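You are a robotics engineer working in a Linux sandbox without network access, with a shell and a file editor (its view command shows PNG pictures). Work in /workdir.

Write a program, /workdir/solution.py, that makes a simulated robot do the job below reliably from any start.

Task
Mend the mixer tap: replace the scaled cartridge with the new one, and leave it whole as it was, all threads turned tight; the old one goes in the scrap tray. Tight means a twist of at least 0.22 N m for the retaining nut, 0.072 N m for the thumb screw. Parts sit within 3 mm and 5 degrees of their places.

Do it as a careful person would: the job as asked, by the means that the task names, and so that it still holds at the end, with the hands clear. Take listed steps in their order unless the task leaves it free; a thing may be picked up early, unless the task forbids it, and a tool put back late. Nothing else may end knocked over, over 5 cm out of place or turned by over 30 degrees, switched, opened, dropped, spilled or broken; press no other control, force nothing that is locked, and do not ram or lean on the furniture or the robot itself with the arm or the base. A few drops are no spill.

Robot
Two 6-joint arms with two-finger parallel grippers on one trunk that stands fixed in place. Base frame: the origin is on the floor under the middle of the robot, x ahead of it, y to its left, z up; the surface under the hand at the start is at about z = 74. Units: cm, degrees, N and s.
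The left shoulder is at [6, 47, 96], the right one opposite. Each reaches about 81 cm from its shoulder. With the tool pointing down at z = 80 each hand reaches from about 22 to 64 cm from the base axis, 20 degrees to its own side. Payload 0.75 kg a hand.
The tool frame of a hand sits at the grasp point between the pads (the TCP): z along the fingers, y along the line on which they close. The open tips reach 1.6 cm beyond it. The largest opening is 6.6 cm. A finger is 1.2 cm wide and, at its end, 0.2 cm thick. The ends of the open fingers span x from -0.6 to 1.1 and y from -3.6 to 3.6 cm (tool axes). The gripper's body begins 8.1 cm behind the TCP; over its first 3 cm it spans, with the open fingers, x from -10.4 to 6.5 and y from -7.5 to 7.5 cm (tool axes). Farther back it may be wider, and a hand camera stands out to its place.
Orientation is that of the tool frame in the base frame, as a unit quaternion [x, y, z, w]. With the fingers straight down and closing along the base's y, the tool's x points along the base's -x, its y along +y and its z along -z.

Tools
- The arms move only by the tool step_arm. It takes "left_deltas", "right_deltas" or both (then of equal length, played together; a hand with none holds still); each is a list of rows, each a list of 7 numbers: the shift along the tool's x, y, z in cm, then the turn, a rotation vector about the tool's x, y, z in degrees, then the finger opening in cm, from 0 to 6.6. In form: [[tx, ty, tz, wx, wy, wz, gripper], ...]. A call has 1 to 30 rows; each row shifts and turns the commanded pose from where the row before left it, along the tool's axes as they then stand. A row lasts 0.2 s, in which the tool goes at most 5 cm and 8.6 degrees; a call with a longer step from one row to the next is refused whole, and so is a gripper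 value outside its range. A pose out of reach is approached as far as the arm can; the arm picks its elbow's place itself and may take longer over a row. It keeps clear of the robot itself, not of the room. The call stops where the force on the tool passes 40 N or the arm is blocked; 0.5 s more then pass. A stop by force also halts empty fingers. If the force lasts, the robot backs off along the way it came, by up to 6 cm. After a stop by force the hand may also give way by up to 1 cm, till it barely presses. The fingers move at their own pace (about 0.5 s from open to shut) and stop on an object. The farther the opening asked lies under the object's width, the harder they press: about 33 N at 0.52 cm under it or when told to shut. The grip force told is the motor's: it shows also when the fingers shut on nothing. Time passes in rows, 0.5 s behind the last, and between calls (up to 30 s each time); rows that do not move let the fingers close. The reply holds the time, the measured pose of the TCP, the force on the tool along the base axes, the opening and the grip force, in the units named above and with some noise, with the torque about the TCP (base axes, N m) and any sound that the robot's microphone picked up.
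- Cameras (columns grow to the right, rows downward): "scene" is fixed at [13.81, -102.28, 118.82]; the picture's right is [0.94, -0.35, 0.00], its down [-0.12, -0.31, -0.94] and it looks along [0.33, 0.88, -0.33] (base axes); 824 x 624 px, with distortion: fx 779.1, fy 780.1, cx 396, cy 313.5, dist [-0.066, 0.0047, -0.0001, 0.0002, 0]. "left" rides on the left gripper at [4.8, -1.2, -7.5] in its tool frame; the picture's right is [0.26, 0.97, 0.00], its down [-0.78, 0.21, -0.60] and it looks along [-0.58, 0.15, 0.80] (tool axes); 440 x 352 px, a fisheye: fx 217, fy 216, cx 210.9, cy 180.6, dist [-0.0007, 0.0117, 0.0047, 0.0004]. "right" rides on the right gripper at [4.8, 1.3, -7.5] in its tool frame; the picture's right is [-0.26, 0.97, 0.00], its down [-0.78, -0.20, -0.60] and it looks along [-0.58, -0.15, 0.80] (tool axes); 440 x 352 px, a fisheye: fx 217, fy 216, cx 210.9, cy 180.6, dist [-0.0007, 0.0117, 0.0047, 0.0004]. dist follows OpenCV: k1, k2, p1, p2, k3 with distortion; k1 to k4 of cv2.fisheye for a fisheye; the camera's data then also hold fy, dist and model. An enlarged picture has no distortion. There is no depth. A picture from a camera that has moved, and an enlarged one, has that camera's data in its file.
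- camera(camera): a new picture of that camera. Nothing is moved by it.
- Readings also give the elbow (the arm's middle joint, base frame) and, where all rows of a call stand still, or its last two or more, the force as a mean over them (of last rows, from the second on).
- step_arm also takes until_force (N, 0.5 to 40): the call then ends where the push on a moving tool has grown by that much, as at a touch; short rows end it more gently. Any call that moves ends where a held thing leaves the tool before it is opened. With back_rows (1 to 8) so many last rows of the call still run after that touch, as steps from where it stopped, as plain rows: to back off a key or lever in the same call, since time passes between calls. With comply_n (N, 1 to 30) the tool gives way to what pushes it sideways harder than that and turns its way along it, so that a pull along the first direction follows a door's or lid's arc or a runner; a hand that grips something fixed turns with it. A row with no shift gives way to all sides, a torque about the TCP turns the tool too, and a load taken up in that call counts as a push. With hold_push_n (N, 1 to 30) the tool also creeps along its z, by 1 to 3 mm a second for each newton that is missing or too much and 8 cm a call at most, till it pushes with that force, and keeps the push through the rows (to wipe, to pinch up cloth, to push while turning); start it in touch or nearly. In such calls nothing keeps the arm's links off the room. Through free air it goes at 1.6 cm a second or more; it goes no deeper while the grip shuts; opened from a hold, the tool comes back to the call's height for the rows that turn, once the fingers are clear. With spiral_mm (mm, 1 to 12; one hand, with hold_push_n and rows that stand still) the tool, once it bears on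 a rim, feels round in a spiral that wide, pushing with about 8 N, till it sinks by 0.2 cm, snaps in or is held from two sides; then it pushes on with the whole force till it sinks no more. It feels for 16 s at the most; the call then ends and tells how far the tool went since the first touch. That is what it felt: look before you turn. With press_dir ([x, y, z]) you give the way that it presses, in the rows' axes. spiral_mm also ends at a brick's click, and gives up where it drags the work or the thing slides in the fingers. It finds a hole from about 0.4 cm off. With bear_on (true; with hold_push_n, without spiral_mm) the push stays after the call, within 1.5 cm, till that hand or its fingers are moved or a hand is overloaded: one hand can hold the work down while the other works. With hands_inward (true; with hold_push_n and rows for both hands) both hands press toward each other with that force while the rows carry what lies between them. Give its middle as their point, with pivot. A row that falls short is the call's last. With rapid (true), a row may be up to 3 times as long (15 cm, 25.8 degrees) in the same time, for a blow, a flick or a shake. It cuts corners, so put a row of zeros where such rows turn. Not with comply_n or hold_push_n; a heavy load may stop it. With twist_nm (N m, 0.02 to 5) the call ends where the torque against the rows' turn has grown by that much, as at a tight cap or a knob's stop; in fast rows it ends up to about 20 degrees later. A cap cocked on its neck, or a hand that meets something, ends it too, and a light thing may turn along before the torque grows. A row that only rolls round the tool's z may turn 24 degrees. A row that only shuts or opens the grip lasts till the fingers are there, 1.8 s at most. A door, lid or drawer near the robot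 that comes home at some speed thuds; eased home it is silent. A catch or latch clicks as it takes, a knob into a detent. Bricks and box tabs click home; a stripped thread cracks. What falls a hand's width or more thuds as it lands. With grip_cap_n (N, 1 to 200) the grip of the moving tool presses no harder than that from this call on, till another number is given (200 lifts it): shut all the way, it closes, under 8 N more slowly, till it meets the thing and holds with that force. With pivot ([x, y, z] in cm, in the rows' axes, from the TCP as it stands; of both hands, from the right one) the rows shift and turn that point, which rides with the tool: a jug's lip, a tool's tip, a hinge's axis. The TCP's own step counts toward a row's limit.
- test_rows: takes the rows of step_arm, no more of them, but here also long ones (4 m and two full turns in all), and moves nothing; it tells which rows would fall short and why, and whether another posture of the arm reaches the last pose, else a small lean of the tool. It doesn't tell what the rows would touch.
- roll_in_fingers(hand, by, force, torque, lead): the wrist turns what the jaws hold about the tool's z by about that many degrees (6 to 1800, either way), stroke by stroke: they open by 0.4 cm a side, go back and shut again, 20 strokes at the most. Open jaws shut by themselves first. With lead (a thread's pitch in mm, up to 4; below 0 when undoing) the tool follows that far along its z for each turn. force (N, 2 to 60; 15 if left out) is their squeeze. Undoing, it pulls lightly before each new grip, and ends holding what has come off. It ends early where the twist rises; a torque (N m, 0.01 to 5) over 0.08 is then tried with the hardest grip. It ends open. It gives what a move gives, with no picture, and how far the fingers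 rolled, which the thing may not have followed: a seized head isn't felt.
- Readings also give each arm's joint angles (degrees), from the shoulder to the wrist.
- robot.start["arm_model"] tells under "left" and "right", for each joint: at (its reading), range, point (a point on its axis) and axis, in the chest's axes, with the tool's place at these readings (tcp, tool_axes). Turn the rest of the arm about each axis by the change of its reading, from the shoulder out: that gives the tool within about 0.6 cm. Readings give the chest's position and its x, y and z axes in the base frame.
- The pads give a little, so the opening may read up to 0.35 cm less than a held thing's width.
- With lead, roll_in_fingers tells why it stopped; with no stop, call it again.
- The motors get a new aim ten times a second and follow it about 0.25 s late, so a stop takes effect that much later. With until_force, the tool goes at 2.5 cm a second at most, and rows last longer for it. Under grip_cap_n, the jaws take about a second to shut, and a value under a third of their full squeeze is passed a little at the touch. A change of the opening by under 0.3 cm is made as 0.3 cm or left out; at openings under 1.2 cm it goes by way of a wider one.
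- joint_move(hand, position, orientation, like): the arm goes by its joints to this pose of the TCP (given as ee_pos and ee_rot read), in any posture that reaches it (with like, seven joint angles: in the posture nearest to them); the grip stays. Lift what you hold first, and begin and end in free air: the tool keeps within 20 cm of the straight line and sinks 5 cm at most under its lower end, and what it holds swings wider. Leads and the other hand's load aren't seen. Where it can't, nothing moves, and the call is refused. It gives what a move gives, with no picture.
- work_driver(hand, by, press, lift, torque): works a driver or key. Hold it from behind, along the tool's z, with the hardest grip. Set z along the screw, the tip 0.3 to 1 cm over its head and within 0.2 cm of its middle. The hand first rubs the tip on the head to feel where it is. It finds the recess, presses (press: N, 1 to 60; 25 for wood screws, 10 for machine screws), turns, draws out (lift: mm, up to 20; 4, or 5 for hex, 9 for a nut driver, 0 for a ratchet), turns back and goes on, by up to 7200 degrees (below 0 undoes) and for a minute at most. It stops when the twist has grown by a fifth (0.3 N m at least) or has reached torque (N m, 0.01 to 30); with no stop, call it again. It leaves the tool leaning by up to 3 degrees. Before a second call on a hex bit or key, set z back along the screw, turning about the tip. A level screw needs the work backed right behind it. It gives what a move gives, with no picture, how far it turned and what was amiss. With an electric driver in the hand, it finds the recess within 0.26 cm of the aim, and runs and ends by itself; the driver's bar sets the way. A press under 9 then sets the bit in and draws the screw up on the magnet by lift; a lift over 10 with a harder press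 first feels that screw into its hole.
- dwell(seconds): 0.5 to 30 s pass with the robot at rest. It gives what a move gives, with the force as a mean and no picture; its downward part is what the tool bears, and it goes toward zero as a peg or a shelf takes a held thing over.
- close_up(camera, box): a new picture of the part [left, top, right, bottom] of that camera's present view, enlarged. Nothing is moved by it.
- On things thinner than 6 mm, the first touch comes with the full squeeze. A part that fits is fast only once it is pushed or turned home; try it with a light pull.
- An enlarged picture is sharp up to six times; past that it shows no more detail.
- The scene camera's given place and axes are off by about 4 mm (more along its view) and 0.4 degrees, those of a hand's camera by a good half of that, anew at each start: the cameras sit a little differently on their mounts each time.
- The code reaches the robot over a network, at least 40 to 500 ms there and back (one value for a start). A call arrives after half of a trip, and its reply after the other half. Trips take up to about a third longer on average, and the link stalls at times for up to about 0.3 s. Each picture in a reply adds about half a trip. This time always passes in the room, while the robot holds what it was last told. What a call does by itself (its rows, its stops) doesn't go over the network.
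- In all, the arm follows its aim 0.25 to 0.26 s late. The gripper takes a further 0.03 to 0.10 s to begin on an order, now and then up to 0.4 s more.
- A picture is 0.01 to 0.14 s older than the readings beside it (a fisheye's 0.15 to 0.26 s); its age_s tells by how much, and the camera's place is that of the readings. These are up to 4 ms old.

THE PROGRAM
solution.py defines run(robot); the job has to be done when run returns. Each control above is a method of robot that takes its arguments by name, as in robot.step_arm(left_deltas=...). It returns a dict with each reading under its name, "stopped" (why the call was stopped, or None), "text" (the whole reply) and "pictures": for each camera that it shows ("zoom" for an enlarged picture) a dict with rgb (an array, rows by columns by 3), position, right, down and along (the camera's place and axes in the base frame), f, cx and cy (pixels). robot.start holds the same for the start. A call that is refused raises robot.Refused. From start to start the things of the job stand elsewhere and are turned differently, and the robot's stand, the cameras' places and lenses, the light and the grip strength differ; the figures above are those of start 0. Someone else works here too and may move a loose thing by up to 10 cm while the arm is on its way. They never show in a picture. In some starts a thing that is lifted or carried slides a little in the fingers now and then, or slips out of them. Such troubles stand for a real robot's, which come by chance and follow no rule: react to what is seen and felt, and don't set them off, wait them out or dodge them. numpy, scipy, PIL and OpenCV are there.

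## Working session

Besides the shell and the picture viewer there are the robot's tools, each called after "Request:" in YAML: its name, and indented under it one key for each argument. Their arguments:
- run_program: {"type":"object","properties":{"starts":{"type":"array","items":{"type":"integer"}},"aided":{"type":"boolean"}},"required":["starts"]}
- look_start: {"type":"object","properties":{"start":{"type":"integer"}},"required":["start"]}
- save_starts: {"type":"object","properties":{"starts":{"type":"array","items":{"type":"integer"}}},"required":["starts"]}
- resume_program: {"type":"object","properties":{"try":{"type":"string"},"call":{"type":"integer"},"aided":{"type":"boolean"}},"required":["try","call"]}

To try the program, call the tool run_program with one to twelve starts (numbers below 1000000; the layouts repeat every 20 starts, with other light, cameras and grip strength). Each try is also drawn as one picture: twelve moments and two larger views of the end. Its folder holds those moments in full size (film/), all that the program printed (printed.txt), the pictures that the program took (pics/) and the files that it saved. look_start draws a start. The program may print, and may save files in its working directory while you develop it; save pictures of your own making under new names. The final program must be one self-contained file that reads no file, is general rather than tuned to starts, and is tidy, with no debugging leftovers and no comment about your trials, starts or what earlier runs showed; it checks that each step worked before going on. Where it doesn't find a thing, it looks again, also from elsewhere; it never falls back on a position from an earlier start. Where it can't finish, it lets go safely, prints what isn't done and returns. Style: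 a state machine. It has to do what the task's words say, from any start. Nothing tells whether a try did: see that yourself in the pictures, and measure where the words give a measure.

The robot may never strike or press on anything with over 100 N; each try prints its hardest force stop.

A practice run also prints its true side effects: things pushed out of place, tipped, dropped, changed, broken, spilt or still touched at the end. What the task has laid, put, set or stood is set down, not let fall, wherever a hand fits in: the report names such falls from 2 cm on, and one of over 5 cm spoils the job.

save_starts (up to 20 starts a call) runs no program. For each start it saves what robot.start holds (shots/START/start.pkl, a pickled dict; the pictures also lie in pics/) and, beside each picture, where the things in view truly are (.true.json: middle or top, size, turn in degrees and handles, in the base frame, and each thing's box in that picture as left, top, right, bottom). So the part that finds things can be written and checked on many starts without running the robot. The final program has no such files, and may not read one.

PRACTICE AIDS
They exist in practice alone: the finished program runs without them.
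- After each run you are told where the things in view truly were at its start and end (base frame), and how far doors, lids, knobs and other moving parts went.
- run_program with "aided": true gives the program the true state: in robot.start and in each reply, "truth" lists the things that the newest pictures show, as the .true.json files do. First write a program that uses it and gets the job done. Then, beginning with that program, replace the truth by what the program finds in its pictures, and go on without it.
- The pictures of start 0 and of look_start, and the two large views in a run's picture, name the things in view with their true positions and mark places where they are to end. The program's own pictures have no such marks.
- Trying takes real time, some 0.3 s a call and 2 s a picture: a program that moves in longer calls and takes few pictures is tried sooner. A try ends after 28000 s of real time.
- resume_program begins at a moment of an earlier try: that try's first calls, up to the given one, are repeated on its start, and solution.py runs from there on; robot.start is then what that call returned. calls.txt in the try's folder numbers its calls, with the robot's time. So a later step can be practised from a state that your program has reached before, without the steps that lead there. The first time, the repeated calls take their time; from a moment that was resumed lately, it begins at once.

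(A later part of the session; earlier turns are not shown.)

```bash
cd /workdir; d=$(ls -d runs/* | tail -1); cat $d/printed.txt; cat > dev/mont.py <<'E'
import sys,cv2,numpy as np
out,cols,size=sys.argv[1],int(sys.argv[2]),int(sys.argv[3])
ims=[]
for f in sys.argv[4:]:
    im=cv2.imread(f); k=size/max(im.shape[:2]); im=cv2.resize(im,None,fx=k,fy=k,interpolation=cv2.INTER_AREA if k<1 else cv2.INTER_CUBIC)
    cv2.putText(im,f.split('/')[-1][:-4],(3,14),0,0.5,(0,255,255),1)
    ims.append(im)
H=max(i.shape[0] for i in ims);W=max(i.shape[1] for i in ims)
ims=[cv2.copyMakeBorder(i,0,H-i.shape[0],0,W-i.shape[1],0) for i in ims]
while len(ims)%cols: ims.append(ims[0]*0)
cv2.imwrite(out,np.vstack([np.hstack(ims[i:i+cols]) for i in range(0,len(ims),cols)]),[1,92])
E
python3 dev/mont.py /tmp/m.jpg 4 440 $d/p?.png $d/z?.png
```

```text
  err [-0.09 -0.37 -0.01] [-0.34  0.34  0.23] [-6.4, -6.5, -2.5] [-0.17, 0.03, 0.05]
  err [0.04 0.08 0.06] [ 0.   -0.11 -0.34] [-4.1, -4.4, -0.9] [-0.08, 0.16, 0.05]
  err [0.05 0.25 0.05] [ 0.23 -0.46  0.11] [-2.3, -1.9, -0.5] [0.05, -0.07, 0.0]
  err [ 0.05  0.15 -0.07] [ 0.23 -0.11  0.11] [4.2, 2.7, 2.4] [-0.11, 0.06, -0.01]
  err [-0.02 -0.01 -0.09] [-0.11  0.34  0.  ] [-2.3, -2.1, -0.7] [0.07, -0.18, -0.03]
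  err [-0.02 -0.01 -0.09] [-0.11  0.34  0.  ] [-1.3, -1.4, -0.6] [0.13, -0.07, -0.01]
 t 9.2 [ 40.08 -12.61  98.91] [-0.11  0.34  0.  ] F [-1.3, -1.4, -0.6] T [0.13, -0.07, -0.01] w 6.6 0.0 q [45.2, 26.1, 0.0, 66.6, 0.2, 87.6, 45.1]
zero t 10.1 [ 40.09 -12.62  98.91] [-0.11  0.34  0.  ] F [-1.5, -1.9, -1.3] T [0.09, -0.08, -0.02] w 6.6 0.0 q [45.2, 26.1, 0.0, 66.6, 0.2, 87.7, 45.1]
zero t 11.2 [ 40.09 -12.62  98.92] [-0.11  0.34  0.  ] F [-2.1, -2.0, -1.3] T [0.14, -0.06, 0.0] w 6.6 0.0 q [45.2, 26.1, 0.0, 66.6, 0.2, 87.7, 45.1]
0 1 t 12.1 [ 40.06 -12.64  98.98] [-0.23  0.46  0.  ] F [-5.8, -6.7, -2.5] T [0.14, -0.12, 0.03] w 6.6 0.0 q [45.2, 26.1, 0.0, 66.5, 0.2, 87.8, 45.1]
0 1 t 13.2 [ 40.13 -12.62  99.08] [-0.11  0.34  0.  ] F [-6.4, -6.6, -3.6] T [0.13, -0.07, -0.01] w 6.6 0.0 q [45.1, 26.2, 0.0, 66.2, 0.2, 88.0, 45.1]
0 1 t 14.1 [ 40.19 -12.64  99.16] [-0.11  0.34  0.  ] F [-6.2, -5.8, -2.9] T [0.1, -0.07, -0.02] w 6.6 0.0 q [45.1, 26.2, 0.0, 66.0, 0.2, 88.1, 45.0]
0 1 t 15.1 [ 40.31 -12.69  99.12] [-0.11  0.34  0.  ] F [-6.7, -5.8, -1.9] T [0.17, -0.1, -0.03] w 6.6 0.1 q [45.0, 26.3, 0.0, 65.9, 0.2, 88.1, 44.9]
0 1 t 16.1 [ 40.4  -12.6   99.11] [-0.11  0.34  0.  ] F [-6.6, -6.0, -3.0] T [0.15, -0.11, -0.03] w 6.6 0.0 q [44.9, 26.6, 0.0, 65.5, 0.2, 88.2, 44.9]
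0 1 t 17.1 [ 40.54 -12.68  99.22] [-0.11  0.34  0.  ] F [-7.0, -6.2, -3.3] T [0.09, -0.12, -0.02] w 6.6 0.1 q [44.8, 26.7, 0.0, 65.1, 0.2, 88.5, 44.7]
0 1 t 18.0 [ 40.61 -12.58  99.22] [-0.11  0.34  0.  ] F [-7.3, -6.8, -2.8] T [0.14, -0.07, 0.02] w 6.6 0.1 q [44.8, 27.0, 0.0, 64.7, 0.2, 88.6, 44.7]
0 1 t 19.0 [ 40.75 -12.72  99.21] [-0.11  0.34  0.  ] F [-4.0, -3.8, -1.0] T [-0.04, 0.04, -0.03] w 6.6 0.1 q [44.6, 27.0, 0.0, 64.6, 0.2, 88.7, 44.5]
0 -1 t 20.0 [ 40.75 -12.72  99.2 ] [-0.11  0.34  0.  ] F [-1.4, -0.6, 0.8] T [-0.06, 0.11, -0.01] w 6.6 0.0 q [44.6, 27.0, 0.0, 64.6, 0.2, 88.6, 44.5]
0 -1 t 21.0 [ 40.78 -12.7   99.18] [0.   0.23 0.  ] F [2.2, 2.7, 3.4] T [-0.06, 0.16, 0.0] w 6.6 0.1 q [44.5, 27.0, 0.0, 64.7, 0.2, 88.5, 44.5]
0 -1 t 21.9 [ 40.77 -12.7   99.11] [0.   0.23 0.  ] F [3.6, 2.9, 2.0] T [-0.08, 0.13, 0.01] w 6.6 0.1 q [44.6, 27.0, 0.0, 64.8, 0.2, 88.4, 44.5]
0 -1 t 22.9 [ 40.76 -12.7   99.1 ] [0.   0.23 0.  ] F [2.4, 3.2, 2.2] T [-0.08, 0.1, -0.03] w 6.6 0.0 q [44.6, 27.0, 0.0, 64.8, 0.2, 88.4, 44.5]
0 -1 t 23.9 [ 40.53 -12.67  98.84] [-0.23  0.46  0.  ] F [5.0, 4.6, 2.0] T [-0.09, 0.11, 0.01] w 6.6 0.0 q [44.8, 26.9, 0.0, 65.5, 0.2, 88.1, 44.7]
0 -1 t 24.9 [ 40.44 -12.62  98.77] [-0.34  0.46  0.  ] F [5.0, 6.6, 2.7] T [-0.06, 0.09, 0.03] w 6.6 0.0 q [44.9, 26.9, 0.0, 65.6, 0.2, 88.1, 44.9]
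0 -1 t 25.8 [ 40.43 -12.63  98.76] [-0.34  0.46  0.  ] F [5.0, 4.8, 2.6] T [-0.05, 0.11, 0.03] w 6.6 0.0 q [44.9, 26.9, 0.0, 65.6, 0.2, 88.1, 44.9]
0 -1 t 26.8 [ 40.34 -12.64  98.55] [-0.46  0.69  0.  ] F [6.3, 7.1, 2.5] T [-0.08, 0.1, -0.01] w 6.6 0.1 q [45.0, 26.9, 0.0, 66.1, 0.2, 87.9, 44.9]
1 1 t 27.7 [ 40.24 -12.61  98.49] [-0.46  0.69  0.  ] F [6.1, 6.6, 1.5] T [-0.11, 0.11, 0.03] w 6.6 0.0 q [45.1, 26.9, 0.0, 66.2, 0.2, 87.8, 45.0]
1 1 t 28.7 [ 40.22 -12.58  98.51] [-0.46  0.69  0.  ] F [2.8, 2.5, -0.5] T [-0.06, 0.06, 0.02] w 6.6 0.1 q [45.1, 26.8, 0.0, 66.2, 0.2, 87.8, 45.1]
1 1 t 29.7 [ 40.22 -12.58  98.51] [-0.46  0.69  0.  ] F [3.8, 3.4, 0.1] T [-0.09, 0.09, 0.0] w 6.6 0.1 q [45.1, 26.8, 0.0, 66.2, 0.2, 87.8, 45.1]
1 1 t 30.7 [ 40.16 -12.48  98.61] [-0.34  0.57  0.  ] F [-4.2, -3.9, -2.5] T [0.13, -0.08, 0.01] w 6.6 0.1 q [45.3, 26.8, 0.0, 66.0, 0.2, 87.9, 45.2]
1 1 t 31.7 [ 40.11 -12.34  98.8 ] [-0.34  0.46  0.  ] F [-4.5, -5.1, -2.8] T [0.16, -0.06, 0.05] w 6.6 0.0 q [45.4, 26.9, 0.0, 65.6, 0.2, 88.1, 45.4]
1 1 t 32.7 [ 40.13 -12.28  98.89] [-0.23  0.34  0.  ] F [-5.5, -6.6, -2.4] T [0.08, -0.03, -0.03] w 6.6 0.0 q [45.4, 26.9, 0.0, 65.4, 0.2, 88.2, 45.4]
1 1 t 33.7 [ 40.19 -12.22  99.1 ] [-0.11  0.34  0.  ] F [-6.2, -5.7, -3.3] T [0.14, -0.08, 0.03] w 6.6 0.1 q [45.4, 26.9, 0.0, 65.1, 0.2, 88.3, 45.4]
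1 1 t 34.6 [ 40.15 -12.11  99.14] [0.   0.23 0.  ] F [-6.8, -6.9, -2.8] T [0.14, -0.11, 0.01] w 6.6 0.1 q [45.6, 26.9, 0.0, 64.9, 0.1, 88.4, 45.5]
1 -1 t 35.8 [ 40.16 -12.1   99.14] [0.   0.23 0.  ] F [-5.0, -4.3, -1.5] T [0.09, -0.09, 0.03] w 6.6 0.1 q [45.6, 26.9, 0.0, 64.9, 0.1, 88.4, 45.5]
1 -1 t 36.8 [ 40.16 -12.1   99.14] [0.   0.23 0.  ] F [-2.0, -1.4, 0.4] T [0.01, -0.01, 0.04] w 6.6 0.1 q [45.6, 26.9, 0.0, 64.9, 0.1, 88.4, 45.5]
1 -1 t 37.8 [ 40.16 -12.1   99.13] [0.   0.23 0.  ] F [-0.1, -0.5, 0.3] T [-0.04, 0.07, 0.01] w 6.6 0.0 q [45.6, 26.9, 0.0, 64.9, 0.1, 88.4, 45.5]
1 -1 t 38.7 [ 40.14 -12.13  99.09] [0.   0.23 0.  ] F [3.4, 2.9, 3.4] T [-0.11, 0.13, -0.01] w 6.6 0.1 q [45.6, 26.9, 0.0, 65.0, 0.1, 88.3, 45.5]
1 -1 t 39.7 [ 40.08 -12.17  98.83] [-0.23  0.46  0.  ] F [4.3, 4.6, 1.9] T [-0.11, 0.12, -0.01] w 6.6 0.0 q [45.6, 26.9, 0.0, 65.5, 0.1, 88.0, 45.5]
1 -1 t 40.7 [ 40.11 -12.21  98.82] [-0.23  0.46  0.  ] F [3.4, 4.8, 1.3] T [-0.04, 0.06, -0.03] w 6.6 0.1 q [45.5, 26.9, 0.0, 65.6, 0.1, 88.0, 45.5]
1 -1 t 41.7 [ 40.14 -12.31  98.8 ] [-0.23  0.46  0.  ] F [6.0, 4.7, 2.6] T [0.0, 0.05, 0.04] w 6.6 0.1 q [45.4, 26.9, 0.0, 65.6, 0.1, 88.0, 45.4]
1 -1 t 42.7 [ 40.15 -12.43  98.65] [-0.46  0.46  0.  ] F [5.9, 5.0, 1.9] T [-0.04, 0.07, -0.02] w 6.6 0.0 q [45.3, 26.9, 0.0, 65.9, 0.1, 87.9, 45.3]
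2 1 t 43.7 [ 40.12 -12.48  98.6 ] [-0.46  0.57  0.  ] F [6.9, 6.7, 1.5] T [-0.04, 0.05, 0.0] w 6.6 0.1 q [45.3, 26.8, 0.0, 66.1, 0.1, 87.9, 45.3]
2 1 t 44.6 [ 40.11 -12.48  98.6 ] [-0.46  0.57  0.  ] F [4.2, 3.5, -0.3] T [0.07, -0.04, -0.06] w 6.6 0.0 q [45.3, 26.8, 0.0, 66.1, 0.1, 87.9, 45.3]
2 1 t 45.7 [ 40.1  -12.51  98.61] [-0.46  0.69  0.  ] F [2.7, 3.5, -1.6] T [0.14, -0.1, -0.06] w 6.6 0.0 q [45.3, 26.8, 0.0, 66.1, 0.1, 88.0, 45.3]
2 1 t 46.7 [ 40.06 -12.55  98.62] [-0.69  0.8   0.  ] F [3.0, 2.6, -1.5] T [0.16, -0.09, -0.01] w 6.6 0.1 q [45.3, 26.8, 0.0, 66.1, 0.1, 88.2, 45.3]
2 1 t 47.6 [ 40.   -12.62  98.71] [-0.8   1.03  0.  ] F [-1.9, -0.8, -3.4] T [0.15, -0.07, 0.01] w 6.6 0.0 q [45.3, 26.8, 0.0, 66.0, 0.1, 88.5, 45.2]
2 1 t 48.7 [ 40.02 -12.64  98.78] [-0.8   0.92  0.  ] F [-1.9, -1.8, -3.1] T [0.09, -0.1, 0.0] w 6.6 0.0 q [45.3, 26.8, 0.0, 65.8, 0.1, 88.7, 45.2]
2 1 t 49.7 [ 40.01 -12.65  98.81] [-0.8   0.92  0.  ] F [0.7, 0.4, -3.1] T [0.11, -0.08, 0.0] w 6.6 0.1 q [45.3, 26.8, 0.0, 65.8, 0.1, 88.7, 45.2]
2 1 t 50.7 [ 40.02 -12.64  98.93] [-0.92  1.03  0.  ] F [-1.6, -0.4, -2.4] T [0.11, -0.08, -0.01] w 6.6 0.1 q [45.2, 26.7, 0.0, 65.5, 0.1, 89.0, 45.2]
2 -1 t 51.7 [ 40.03 -12.64  98.96] [-0.8   1.03  0.  ] F [-0.8, -0.6, -3.4] T [0.04, -0.03, 0.02] w 6.6 0.0 q [45.2, 26.7, 0.0, 65.5, 0.1, 89.0, 45.2]
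2 -1 t 52.8 [ 40.03 -12.63  99.01] [-0.69  0.92  0.  ] F [1.7, 1.9, -0.7] T [-0.1, 0.14, 0.01] w 6.6 0.1 q [45.2, 26.7, 0.0, 65.5, 0.1, 89.0, 45.2]
2 -1 t 53.8 [ 40.1  -12.59  99.02] [-0.46  0.69  0.  ] F [5.8, 5.7, 1.7] T [-0.11, 0.09, -0.02] w 6.6 0.0 q [45.2, 26.7, 0.0, 65.5, 0.1, 88.7, 45.2]
2 -1 t 54.7 [ 40.11 -12.57  99.03] [-0.46  0.57  0.  ] F [3.9, 4.5, 1.5] T [-0.12, 0.12, 0.0] w 6.6 0.1 q [45.2, 26.7, 0.0, 65.5, 0.1, 88.6, 45.2]
2 -1 t 55.7 [ 40.11 -12.58  99.03] [-0.46  0.57  0.  ] F [3.8, 4.4, 0.7] T [-0.11, 0.14, 0.0] w 6.6 0.0 q [45.2, 26.6, 0.0, 65.6, 0.1, 88.6, 45.2]
2 -1 t 56.7 [ 40.13 -12.57  98.88] [-0.46  0.57  0.  ] F [5.9, 6.3, 2.8] T [-0.1, 0.11, 0.0] w 6.6 0.0 q [45.2, 26.6, 0.0, 65.9, 0.1, 88.3, 45.2]
2 -1 t 57.7 [ 40.1  -12.57  98.75] [-0.34  0.57  0.  ] F [6.5, 6.2, 2.0] T [-0.11, 0.13, 0.01] w 6.6 0.2 q [45.2, 26.6, 0.0, 66.2, 0.1, 88.0, 45.2]
2 -1 t 58.7 [ 40.12 -12.56  98.66] [-0.46  0.46 -0.11] F [6.0, 5.9, 2.5] T [-0.12, 0.1, -0.02] w 6.6 0.1 q [45.2, 26.6, 0.0, 66.4, 0.1, 87.7, 45.2]
  err [ 0.02  0.04 -0.51] [-0.34  0.46 -0.11] [7.3, 8.2, 2.0] [-0.02, 0.17, 0.01]
  err [ 0.01 -0.07  0.05] [ 0.11 -0.23  0.  ] [8.6, 8.3, 1.4] [-0.05, 0.14, 0.0]
  err [-0.07 -0.16  0.09] [-0.06  0.1  -0.25] [-1.6, -2.0, -2.7] [0.01, -0.01, -0.04]
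  err [-0.02 -0.1   0.22] [ 0.06 -0.1  -0.16] [-2.9, -3.2, -1.6] [-0.03, 0.04, 0.01]
  err [0.1  0.18 0.41] [ 0.68 -0.66  0.67] [-0.3, 1.0, -0.8] [0.14, -0.05, 0.01]
  err [-0.07 -0.02  0.42] [ 0.04 -0.16  0.16] [-5.5, -4.8, -1.1] [0.06, -0.14, 0.02]
  err [-0.01 -0.02 -0.14] [ 0.14 -0.21 -0.51] [-2.5, -2.0, -0.4] [0.15, -0.03, -0.03]
  err [-0.15 -0.13 -0.14] [-0.4   0.23 -0.1 ] [-6.2, -5.2, -2.3] [0.02, -0.15, -0.02]
  err [ 0.04  0.11 -0.02] [0.11 0.11 0.57] [-5.4, -5.4, -3.5] [0.11, -0.02, 0.04]
  err [ 0.06  0.1  -0.02] [0.11 0.11 0.23] [-3.5, -3.1, -1.8] [0.09, -0.06, -0.02]
  err [ 0.19  0.1  -0.71] [-0.57  0.57 -0.11] [6.5, 7.1, 0.0] [-0.06, 0.15, 0.03]
  err [ 0.02 -0.06 -0.09] [-0.11  0.11 -0.46] [6.6, 7.2, 1.5] [-0.04, 0.14, 0.0]
  err [ 0.02 -0.13  0.07] [ 0.11 -0.11 -0.46] [8.0, 5.0, 1.4] [-0.11, 0.05, -0.01]
  err [-0.07 -0.08  0.1 ] [ 0.11 -0.11  0.34] [4.8, 3.6, 1.0] [-0.02, 0.07, -0.01]
  err [-0.41 -0.19  0.58] [ 0.23 -0.23  0.34] [-5.2, -5.8, -0.5] [-0.06, 0.15, 0.03]
  err [-0.04  0.16  0.04] [ 0.11 -0.11  0.23] [-5.8, -5.8, -0.9] [-0.06, 0.09, 0.03]
```

View /tmp/m.jpg

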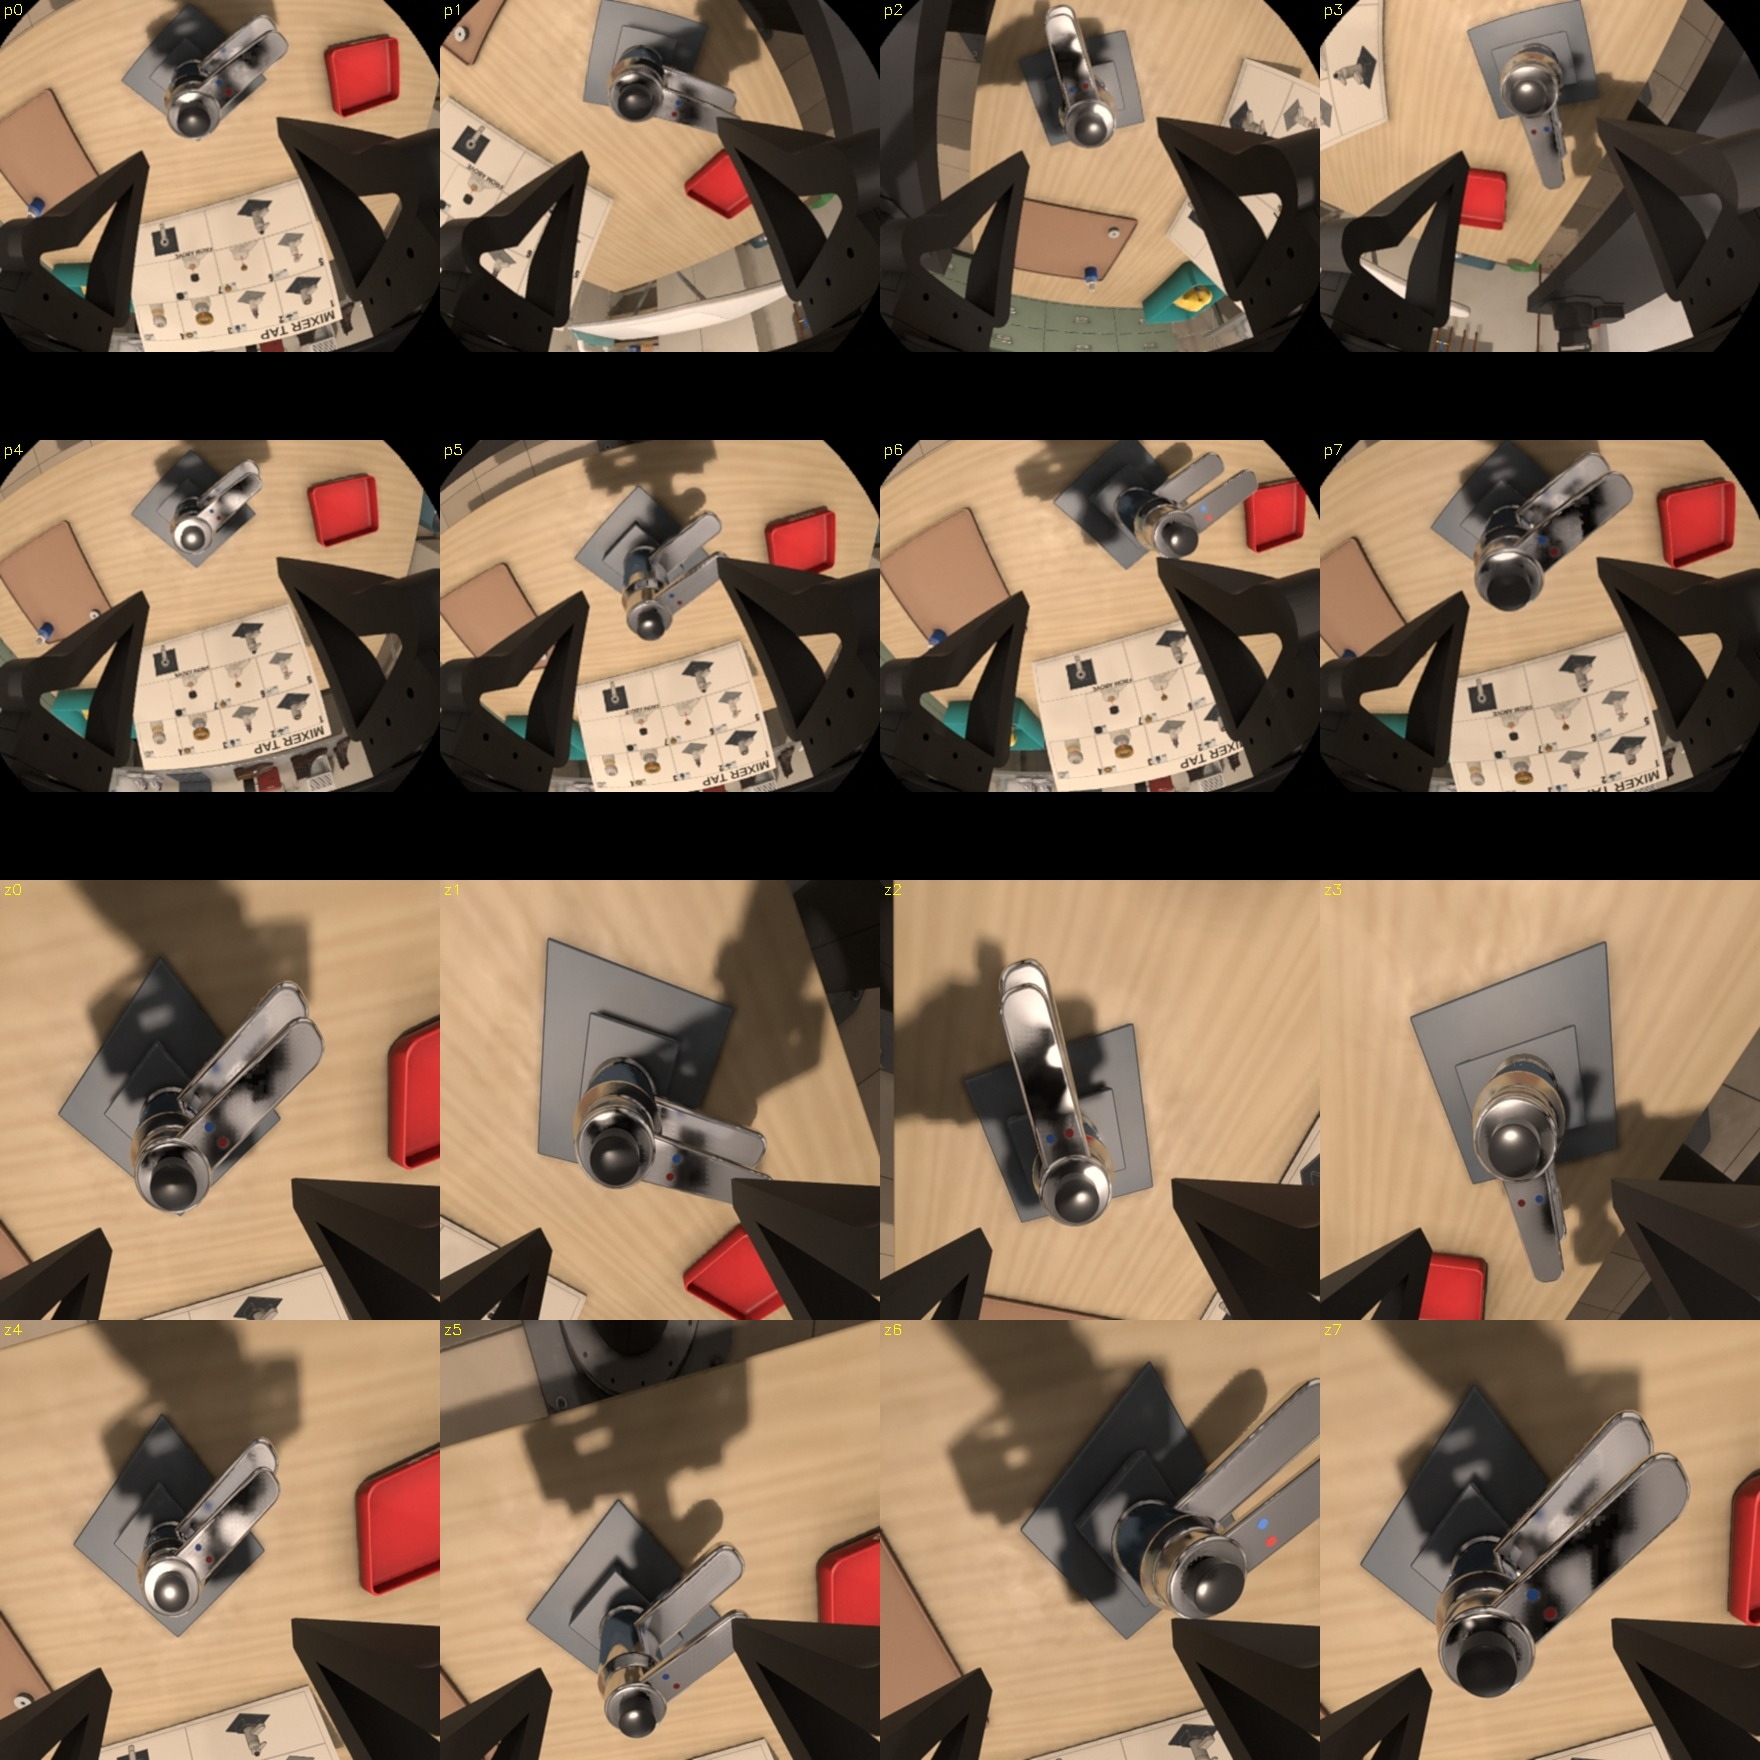

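```bash
cd /workdir; d=runs/003_start0; python3 dev/mont.py /tmp/m.jpg 2 880 $d/z5.png $d/z7.png; python3 - <<'E'
import pickle,numpy as np
np.set_printoptions(precision=4,suppress=True,linewidth=200)
from scipy.spatial.transform import Rotation as Rot
for i in range(8):
    d=pickle.load(open(f'runs/003_start0/z{i}.pkl','rb')); p=d['pic']
    R=Rot.from_quat(d['last']['right_ee_rot']).as_matrix(); t=np.array(d['last']['right_ee_pos'])
    print(p['f'],p['cx'],p['cy'],p['rgb'].shape,R.T@(p['position']-t),R.T@p['right'],R.T@p['down'],R.T@p['along'])
E
```

```text
293.3 197.0 390.0 (440, 440, 3) [ 4.7398  1.2751 -7.5565] [-0.2561  0.9666  0.0012] [-0.7761 -0.205  -0.5963] [-0.5762 -0.1537  0.8027]
293.3 197.0 390.0 (440, 440, 3) [ 4.7563  1.2347 -7.5795] [-0.2539  0.9672  0.0005] [-0.7755 -0.2033 -0.5978] [-0.578  -0.1521  0.8017]
293.3 197.0 390.0 (440, 440, 3) [ 4.7784  1.2617 -7.5501] [-0.2554  0.9669  0.0018] [-0.7758 -0.2038 -0.5972] [-0.577  -0.1538  0.8021]
293.3 197.0 390.0 (440, 440, 3) [ 4.7639  1.2283 -7.5127] [-0.2546  0.9671 -0.0004] [-0.7752 -0.2045 -0.5975] [-0.5779 -0.1519  0.8018]
293.3 197.0 390.0 (440, 440, 3) [ 4.7701  1.2741 -7.538 ] [-0.2572  0.9663  0.    ] [-0.7747 -0.2062 -0.5978] [-0.5776 -0.1537  0.8017]
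293.3 197.0 390.0 (440, 440, 3) [ 4.7856  1.2767 -7.5631] [-0.2566  0.9665 -0.0005] [-0.7751 -0.2061 -0.5973] [-0.5776 -0.1529  0.802 ]
293.3 197.0 390.0 (440, 440, 3) [ 4.7674  1.2738 -7.5671] [-0.256   0.9667 -0.0002] [-0.7755 -0.2054 -0.5971] [-0.5773 -0.1527  0.8022]
293.3 197.0 390.0 (440, 440, 3) [ 4.7499  1.2741 -7.527 ] [-0.2559  0.9667  0.    ] [-0.7755 -0.2052 -0.597 ] [-0.5771 -0.1528  0.8023]
```

View /tmp/m.jpg

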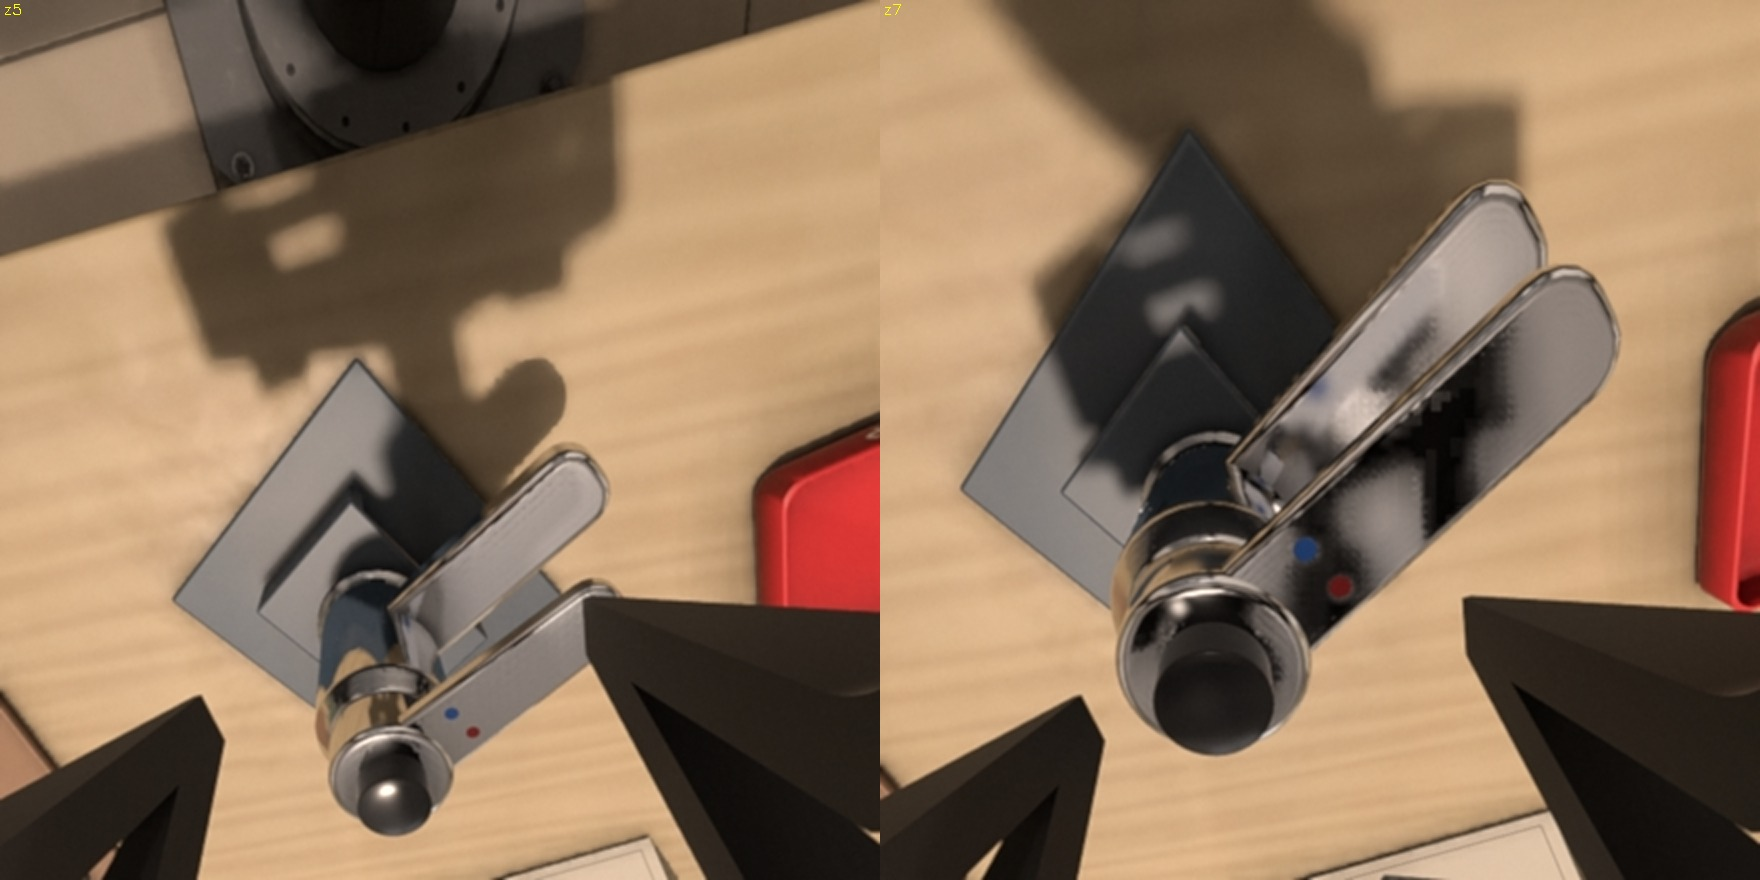

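```bash
cd /workdir; cat > dev/vis0.py <<'E'
import cv2, numpy as np, pickle
from scipy.spatial.transform import Rotation as Rot
from scipy.ndimage import gaussian_filter1d
np.set_printoptions(precision=3,suppress=True,linewidth=200)
def T(R=np.eye(3),p=(0,0,0)):
    M=np.eye(4); M[:3,:3]=R; M[:3,3]=p; return M
def inv(M): return T(M[:3,:3].T,-M[:3,:3].T@M[:3,3])
def ap(M,X): return np.asarray(X)@M[:3,:3].T+M[:3,3]
def rv(v): return cv2.Rodrigues(np.radians(np.array(v,float)))[0]
def logR(R): return Rot.from_matrix(R[:3,:3]).as_rotvec(degrees=True)
def Rz(a): return rv([0,0,a])
class View:
    def __init__(s,p):
        s.im=p['rgb'].astype(np.float32); s.f=np.array([p['f'],p.get('fy',p['f'])]); s.c=np.array([p['cx'],p['cy']])
        s.model=p.get('model'); s.dist=p.get('dist')
        R=Rot.from_matrix(np.array([p['right'],p['down'],p['along']]).T).as_matrix()
        s.T=T(R,p['position'])
    def proj(s,X):
        x=X[...,:2]/np.maximum(X[...,2:],1e-3)
        if s.model=='fisheye':
            r=np.linalg.norm(X[...,:2],axis=-1,keepdims=True)+1e-9; t=np.arctan2(r,X[...,2:]); k=s.dist
            x=X[...,:2]/r*t*(1+k[0]*t**2+k[1]*t**4+k[2]*t**6+k[3]*t**8)
        elif s.model=='radial':
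            k=s.dist; r2=(x**2).sum(-1,keepdims=True); a,b=x[...,:1],x[...,1:]
            x=x*(1+k[0]*r2+k[1]*r2**2)+np.concatenate([2*k[2]*a*b+k[3]*(r2+2*a*a),k[2]*(r2+2*b*b)+2*k[3]*a*b],-1)
        return x*s.f+s.c
    def ray(s,u):
        x=(np.array(u,float)-s.c)/s.f
        if s.model=='fisheye':
            x=cv2.fisheye.undistortPoints(x.reshape(-1,1,2),np.eye(3),np.array(s.dist,float)).reshape(x.shape)
        elif s.model=='radial':
            x=cv2.undistortPoints(x.reshape(-1,1,2),np.eye(3),np.array(s.dist,float)).reshape(x.shape)
        return np.concatenate([x,np.ones_like(x[...,:1])],-1)
    def sample(s,U,im=None):
        im=s.im if im is None else im
        sh=U.shape[:-1]; U=U.reshape(sh[0],-1,2).astype(np.float32)
        o=cv2.remap(im,U[...,0],U[...,1],cv2.INTER_LINEAR,borderMode=cv2.BORDER_REPLICATE)
        return o.reshape(sh+im.shape[2:])
def load(f):
    d=pickle.load(open(f,'rb')); v=View(d['pic']); v.d=d; return v
def draw(v,curves,k=2,pts=None):
    im=cv2.resize(v.im[:,:,::-1].astype(np.uint8),None,fx=k,fy=k,interpolation=cv2.INTER_CUBIC)
    for U,c in curves:
        for u in U.reshape(-1,2):
            if np.abs(u).max()<5000: cv2.circle(im,tuple(((u+.5)*k*16-8).astype(int).tolist()),14,c,-1,cv2.LINE_AA,4)
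    return im
E
cat > /tmp/b.py <<'E'
import sys; sys.path.insert(0,'dev')
from vis0 import *
import json
ims=[]
for s in [0,1,4,8]:
    st=pickle.load(open(f'shots/{s}/start.pkl','rb')); v=View(st['pictures']['scene'])
    th={t['name']:t for t in json.load(open(f'shots/{s}/pics/000_scene.true.json'))['things']}
    c=th['screw cover']; M=inv(v.T)@T(Rz(c['yaw']),[*c['centre'][:2],0])
    def rect(a,b0,b1,z):
        P=np.array([[-a,b0,z],[a,b0,z],[a,b1,z],[-a,b1,z],[-a,b0,z]]); t=np.linspace(0,1,20)[:,None]
        return np.vstack([P[i]*(1-t)+P[i+1]*t for i in range(4)])
    im=draw(v,[(v.proj(ap(M,rect(8,-7.5,7.5,74.5))),(0,255,0)),(v.proj(ap(M,rect(4.5,-4,4,78))),(0,255,255))],4)
    u=(v.proj(ap(M,np.array([0,0,82.])))*4).astype(int)
    ims.append(im[u[1]-400:u[1]+400,u[0]-400:u[0]+400])
cv2.imwrite('/tmp/m.jpg',np.vstack([np.hstack(ims[:2]),np.hstack(ims[2:])]))
E
python3 /tmp/b.py
```

```text
(no output)
```

View /tmp/m.jpg

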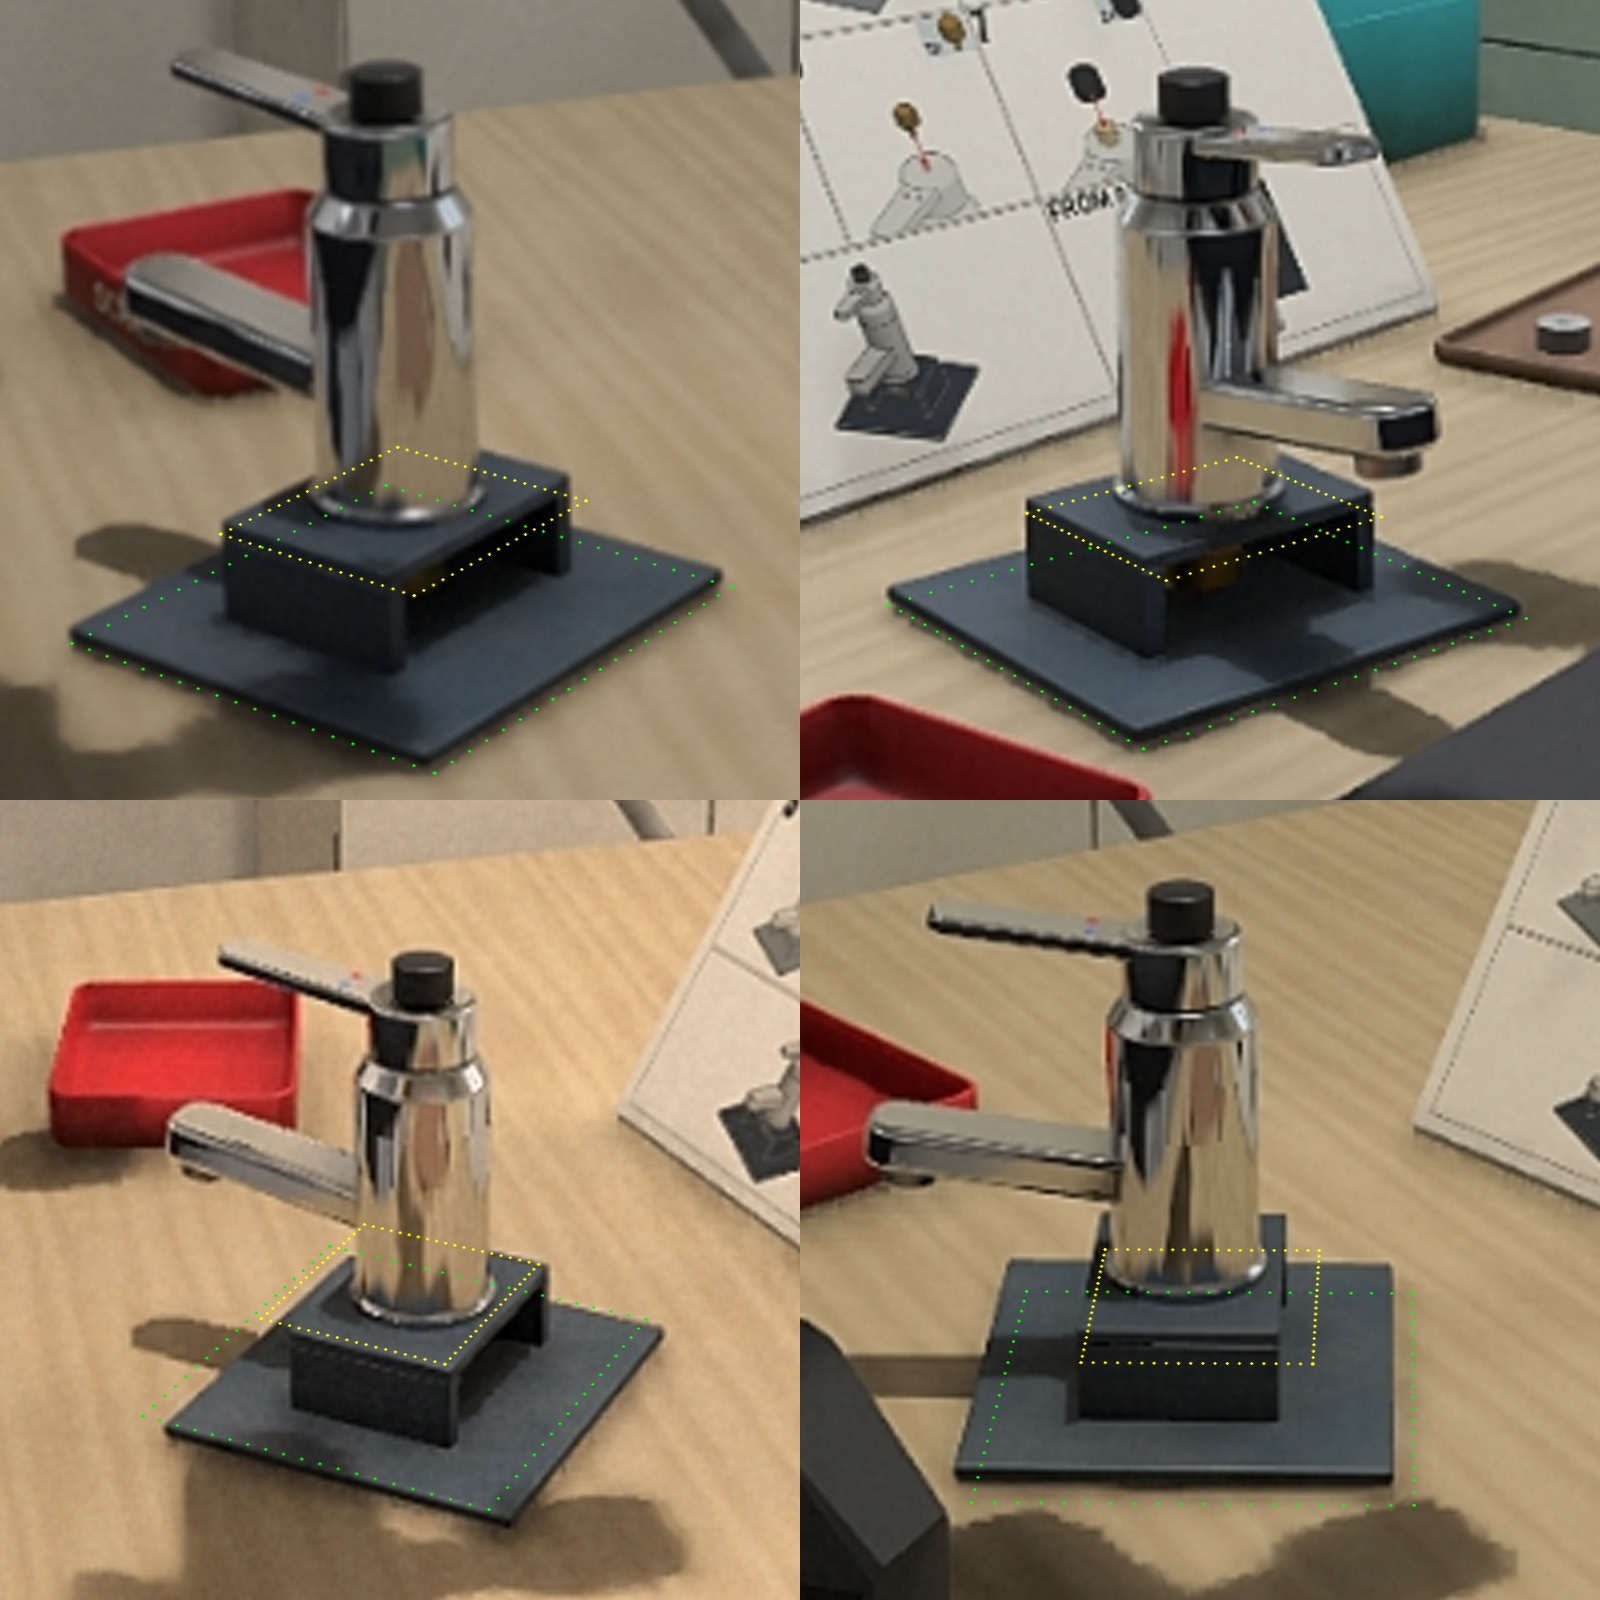

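```bash
cd /workdir; cat >> dev/vis0.py <<'E'
def pose6(x): return T(rv(x[3:6]),x[:3])
def polyline(P,step=0.25,closed=True,trim=0.0):
    P=np.array(P,float); X=[];D=[]
    for i in range(len(P)-(0 if closed else 1)):
        a,b=P[i],P[(i+1)%len(P)]; L=np.linalg.norm(b-a); n=max(2,int((L-2*trim)/step))
        t=(trim+(np.arange(n)+.5)/n*(L-2*trim))/L
        X.append(a+(b-a)*t[:,None]); D.append(np.tile((b-a)/L,(n,1)))
    return np.vstack(X),np.vstack(D)
def rect(a,b,z,step=.25,trim=.3): return polyline([[-a,-b,z],[a,-b,z],[a,b,z],[-a,b,z]],step,True,trim)
def circle(r,z,n=72):
    t=np.arange(n)*2*np.pi/n
    return np.c_[r*np.cos(t),r*np.sin(t),np.full(n,z)],np.c_[-np.sin(t),np.cos(t),np.zeros(n)]
def hid_cyl(X,eye,r,z0,z1):
    t=np.linspace(0.02,1,50)[:,None,None]; Q=X+(eye-X)*t
    return ((Q[...,0]**2+Q[...,1]**2<r*r)&(Q[...,2]>z0)&(Q[...,2]<z1)).any(0)
def hid_box(X,eye,lo,hi):
    d=eye-X; d=np.where(np.abs(d)<1e-9,1e-9,d); a=(np.array(lo)-X)/d; b=(np.array(hi)-X)/d
    return np.maximum(np.minimum(a,b).max(1),0.005)<np.minimum(np.maximum(a,b).min(1),1)
def normals(v,X,D):
    U=v.proj(X); t=v.proj(X+0.01*D)-U; t/=np.linalg.norm(t,axis=1,keepdims=True)+1e-12
    return U,np.c_[-t[:,1],t[:,0]],t
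def profiles(v,U,N,Tn,rng,im=None,wid=1):
    s=np.arange(-rng-3,rng+3.01,0.5)
    P=sum(v.sample(U[:,None]+N[:,None]*s[None,:,None]+Tn[:,None]*k,im) for k in range(-wid,wid+1))/(2*wid+1)
    return s,P
def peak(s,G,rng,bias=0.3):
    w=np.where(np.abs(s)<=rng,1-bias*(s/rng)**2,0); i=np.clip((G*w).argmax(1),1,len(s)-2); n=np.arange(len(G))
    a,b,c=G[n,i-1],G[n,i],G[n,i+1]
    ok=(b>=a)&(b>=c)
    return s[i]+0.5*np.clip(0.5*(a-c)/np.minimum(a-2*b+c,-1e-9),-1,1),b*ok
def gn(res,x,prior,it=4,scale=0.5):
    x0,sig=prior
    for _ in range(it):
        r=res(x); J=np.array([(res(x+1e-3*e)-r)/1e-3 for e in np.eye(len(x))]).T
        w=1/(1+(r/scale)**2)/max(scale,0.5)**2/4
        H=J.T@(J*w[:,None])+np.diag(1/sig**2)
        x=x-np.linalg.solve(H,J.T@(w*r)+(x-x0)/sig**2)
    return x,res(x),H
def plate_vis(X,eye):
    return ~(hid_cyl(X,eye,2.9,0,15.3)|hid_cyl(X,eye,2.3,0,18)|hid_cyl(X,eye,1.5,0,19.2)|hid_box(X,eye,[-1.7,-11.7,6],[1.7,0,10.5])|hid_box(X,eye,[-1.4,-9,16.5],[1.4,0,18.3])|hid_box(X,eye,[-4.8,-3.8,0],[4.8,3.8,4.2]))
def fit_plate(v,M0,sig=np.array([1,1,1,4,4,4.]),ranges=(40,20,8,3,2),dims=(8,7.5,.4)):
    # M0: tap -> camera
    X,D=rect(*dims); x=np.zeros(6); sg=v.im[...,0]-v.im[...,2]
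    for rng in ranges:
        M=pose6(x)@M0; eye=inv(M)[:3,3]
        U,N,Tn=normals(v,ap(M,X),D@M[:3,:3].T)
        h,w=sg.shape
        ok=plate_vis(X,eye)&(U>3).all(1)&(U<[w-4,h-4]).all(1)
        s,P=profiles(v,U,N,Tn,rng,sg)
        G=gaussian_filter1d(P,max(1.5,rng/8),axis=1,order=1)*2
        G=G/(gaussian_filter1d(np.abs(P),6,axis=1)+10) if rng>3 else G
        d,g=peak(s,G,rng)
        ok&=g>(0.02 if rng>3 else 2)
        Q=(U+N*d[:,None])[ok]; Nn=N[ok]; Xo=X[ok]
        x,r,H=gn(lambda x:((v.proj(ap(pose6(x)@M0,Xo))-Q)*Nn).sum(1),x,(np.zeros(6),sig),scale=max(.3,rng/8))
    return pose6(x)@M0,r,Q,H,Xo
E
cat > /tmp/b.py <<'E'
import sys; sys.path.insert(0,'dev')
from vis0 import *
ims=[]
W=T(Rz(-146),[40.1,-12.6,74])
for i in range(8):
    v=load(f'runs/003_start0/z{i}.pkl')
    M,r,Q,H,Xo=fit_plate(v,inv(v.T)@W)
    C=W@inv(M)
    tool=T(Rot.from_quat(v.d['last']['right_ee_rot']).as_matrix(),v.d['last']['right_ee_pos'])
    tt=C@inv(v.T)@tool
    print(i,len(r),np.median(np.abs(r)).round(3),'dcam',C[:3,3]-v.T[:3,3],'dtcp',tt[:3,3]-tool[:3,3],'rot',logR(C@inv(v.T)),np.sqrt(np.diag(np.linalg.inv(H))))
    cs=[(Q,(0,255,0))]+[(v.proj(ap(M,c[0])),(0,255,255)) for c in [rect(4.5,3.5,4),circle(1.2,18.7,30),circle(2.05,17.4,30),circle(2.6,12.4,30)]]
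    ims.append(draw(v,cs))
cv2.imwrite('/tmp/m.jpg',np.vstack([np.hstack([ims[0],ims[1]]),np.hstack([ims[5],ims[7]])]))
E
python3 /tmp/b.py
```

```text
0 111 0.062 dcam [-0.15   0.08  -0.047] dtcp [ 0.003  0.86  -0.038] rot [ 3.624 -0.751  3.57 ] [0.637 0.693 0.365 1.276 0.839 0.79 ]
1 154 0.038 dcam [-0.677  0.399 -0.385] dtcp [-0.655  1.051 -0.037] rot [ 3.266 -2.132  3.788] [0.416 0.279 0.2   0.57  0.553 0.459]
2 168 0.065 dcam [-0.861  0.322  0.225] dtcp [-0.37   0.9   -0.011] rot [ 3.541 -1.467  3.778] [0.324 0.288 0.121 0.523 0.444 0.31 ]
3 194 0.052 dcam [-0.57   0.512 -0.259] dtcp [-0.627  0.898  0.006] rot [ 3.675 -2.028  3.754] [0.292 0.264 0.161 0.534 0.373 0.321]
4 187 0.066 dcam [-0.698 -0.143 -0.095] dtcp [-0.423  0.697 -0.008] rot [ 3.849 -1.666  3.919] [0.329 0.398 0.209 0.64  0.395 0.289]
5 121 0.047 dcam [-0.513  0.078  0.044] dtcp [-0.331  0.899  0.061] rot [ 3.891 -0.939  3.62 ] [0.694 0.777 0.176 1.228 1.016 0.737]
6 147 0.071 dcam [-0.572  0.148 -0.133] dtcp [-0.226  0.874  0.013] rot [ 3.142 -2.225  3.642] [0.659 0.197 0.219 0.474 0.904 0.664]
7 99 0.06 dcam [-0.191  0.123 -0.06 ] dtcp [-0.048  0.897 -0.056] rot [ 3.681 -0.697  3.443] [0.6   0.667 0.345 1.357 0.891 0.876]
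```

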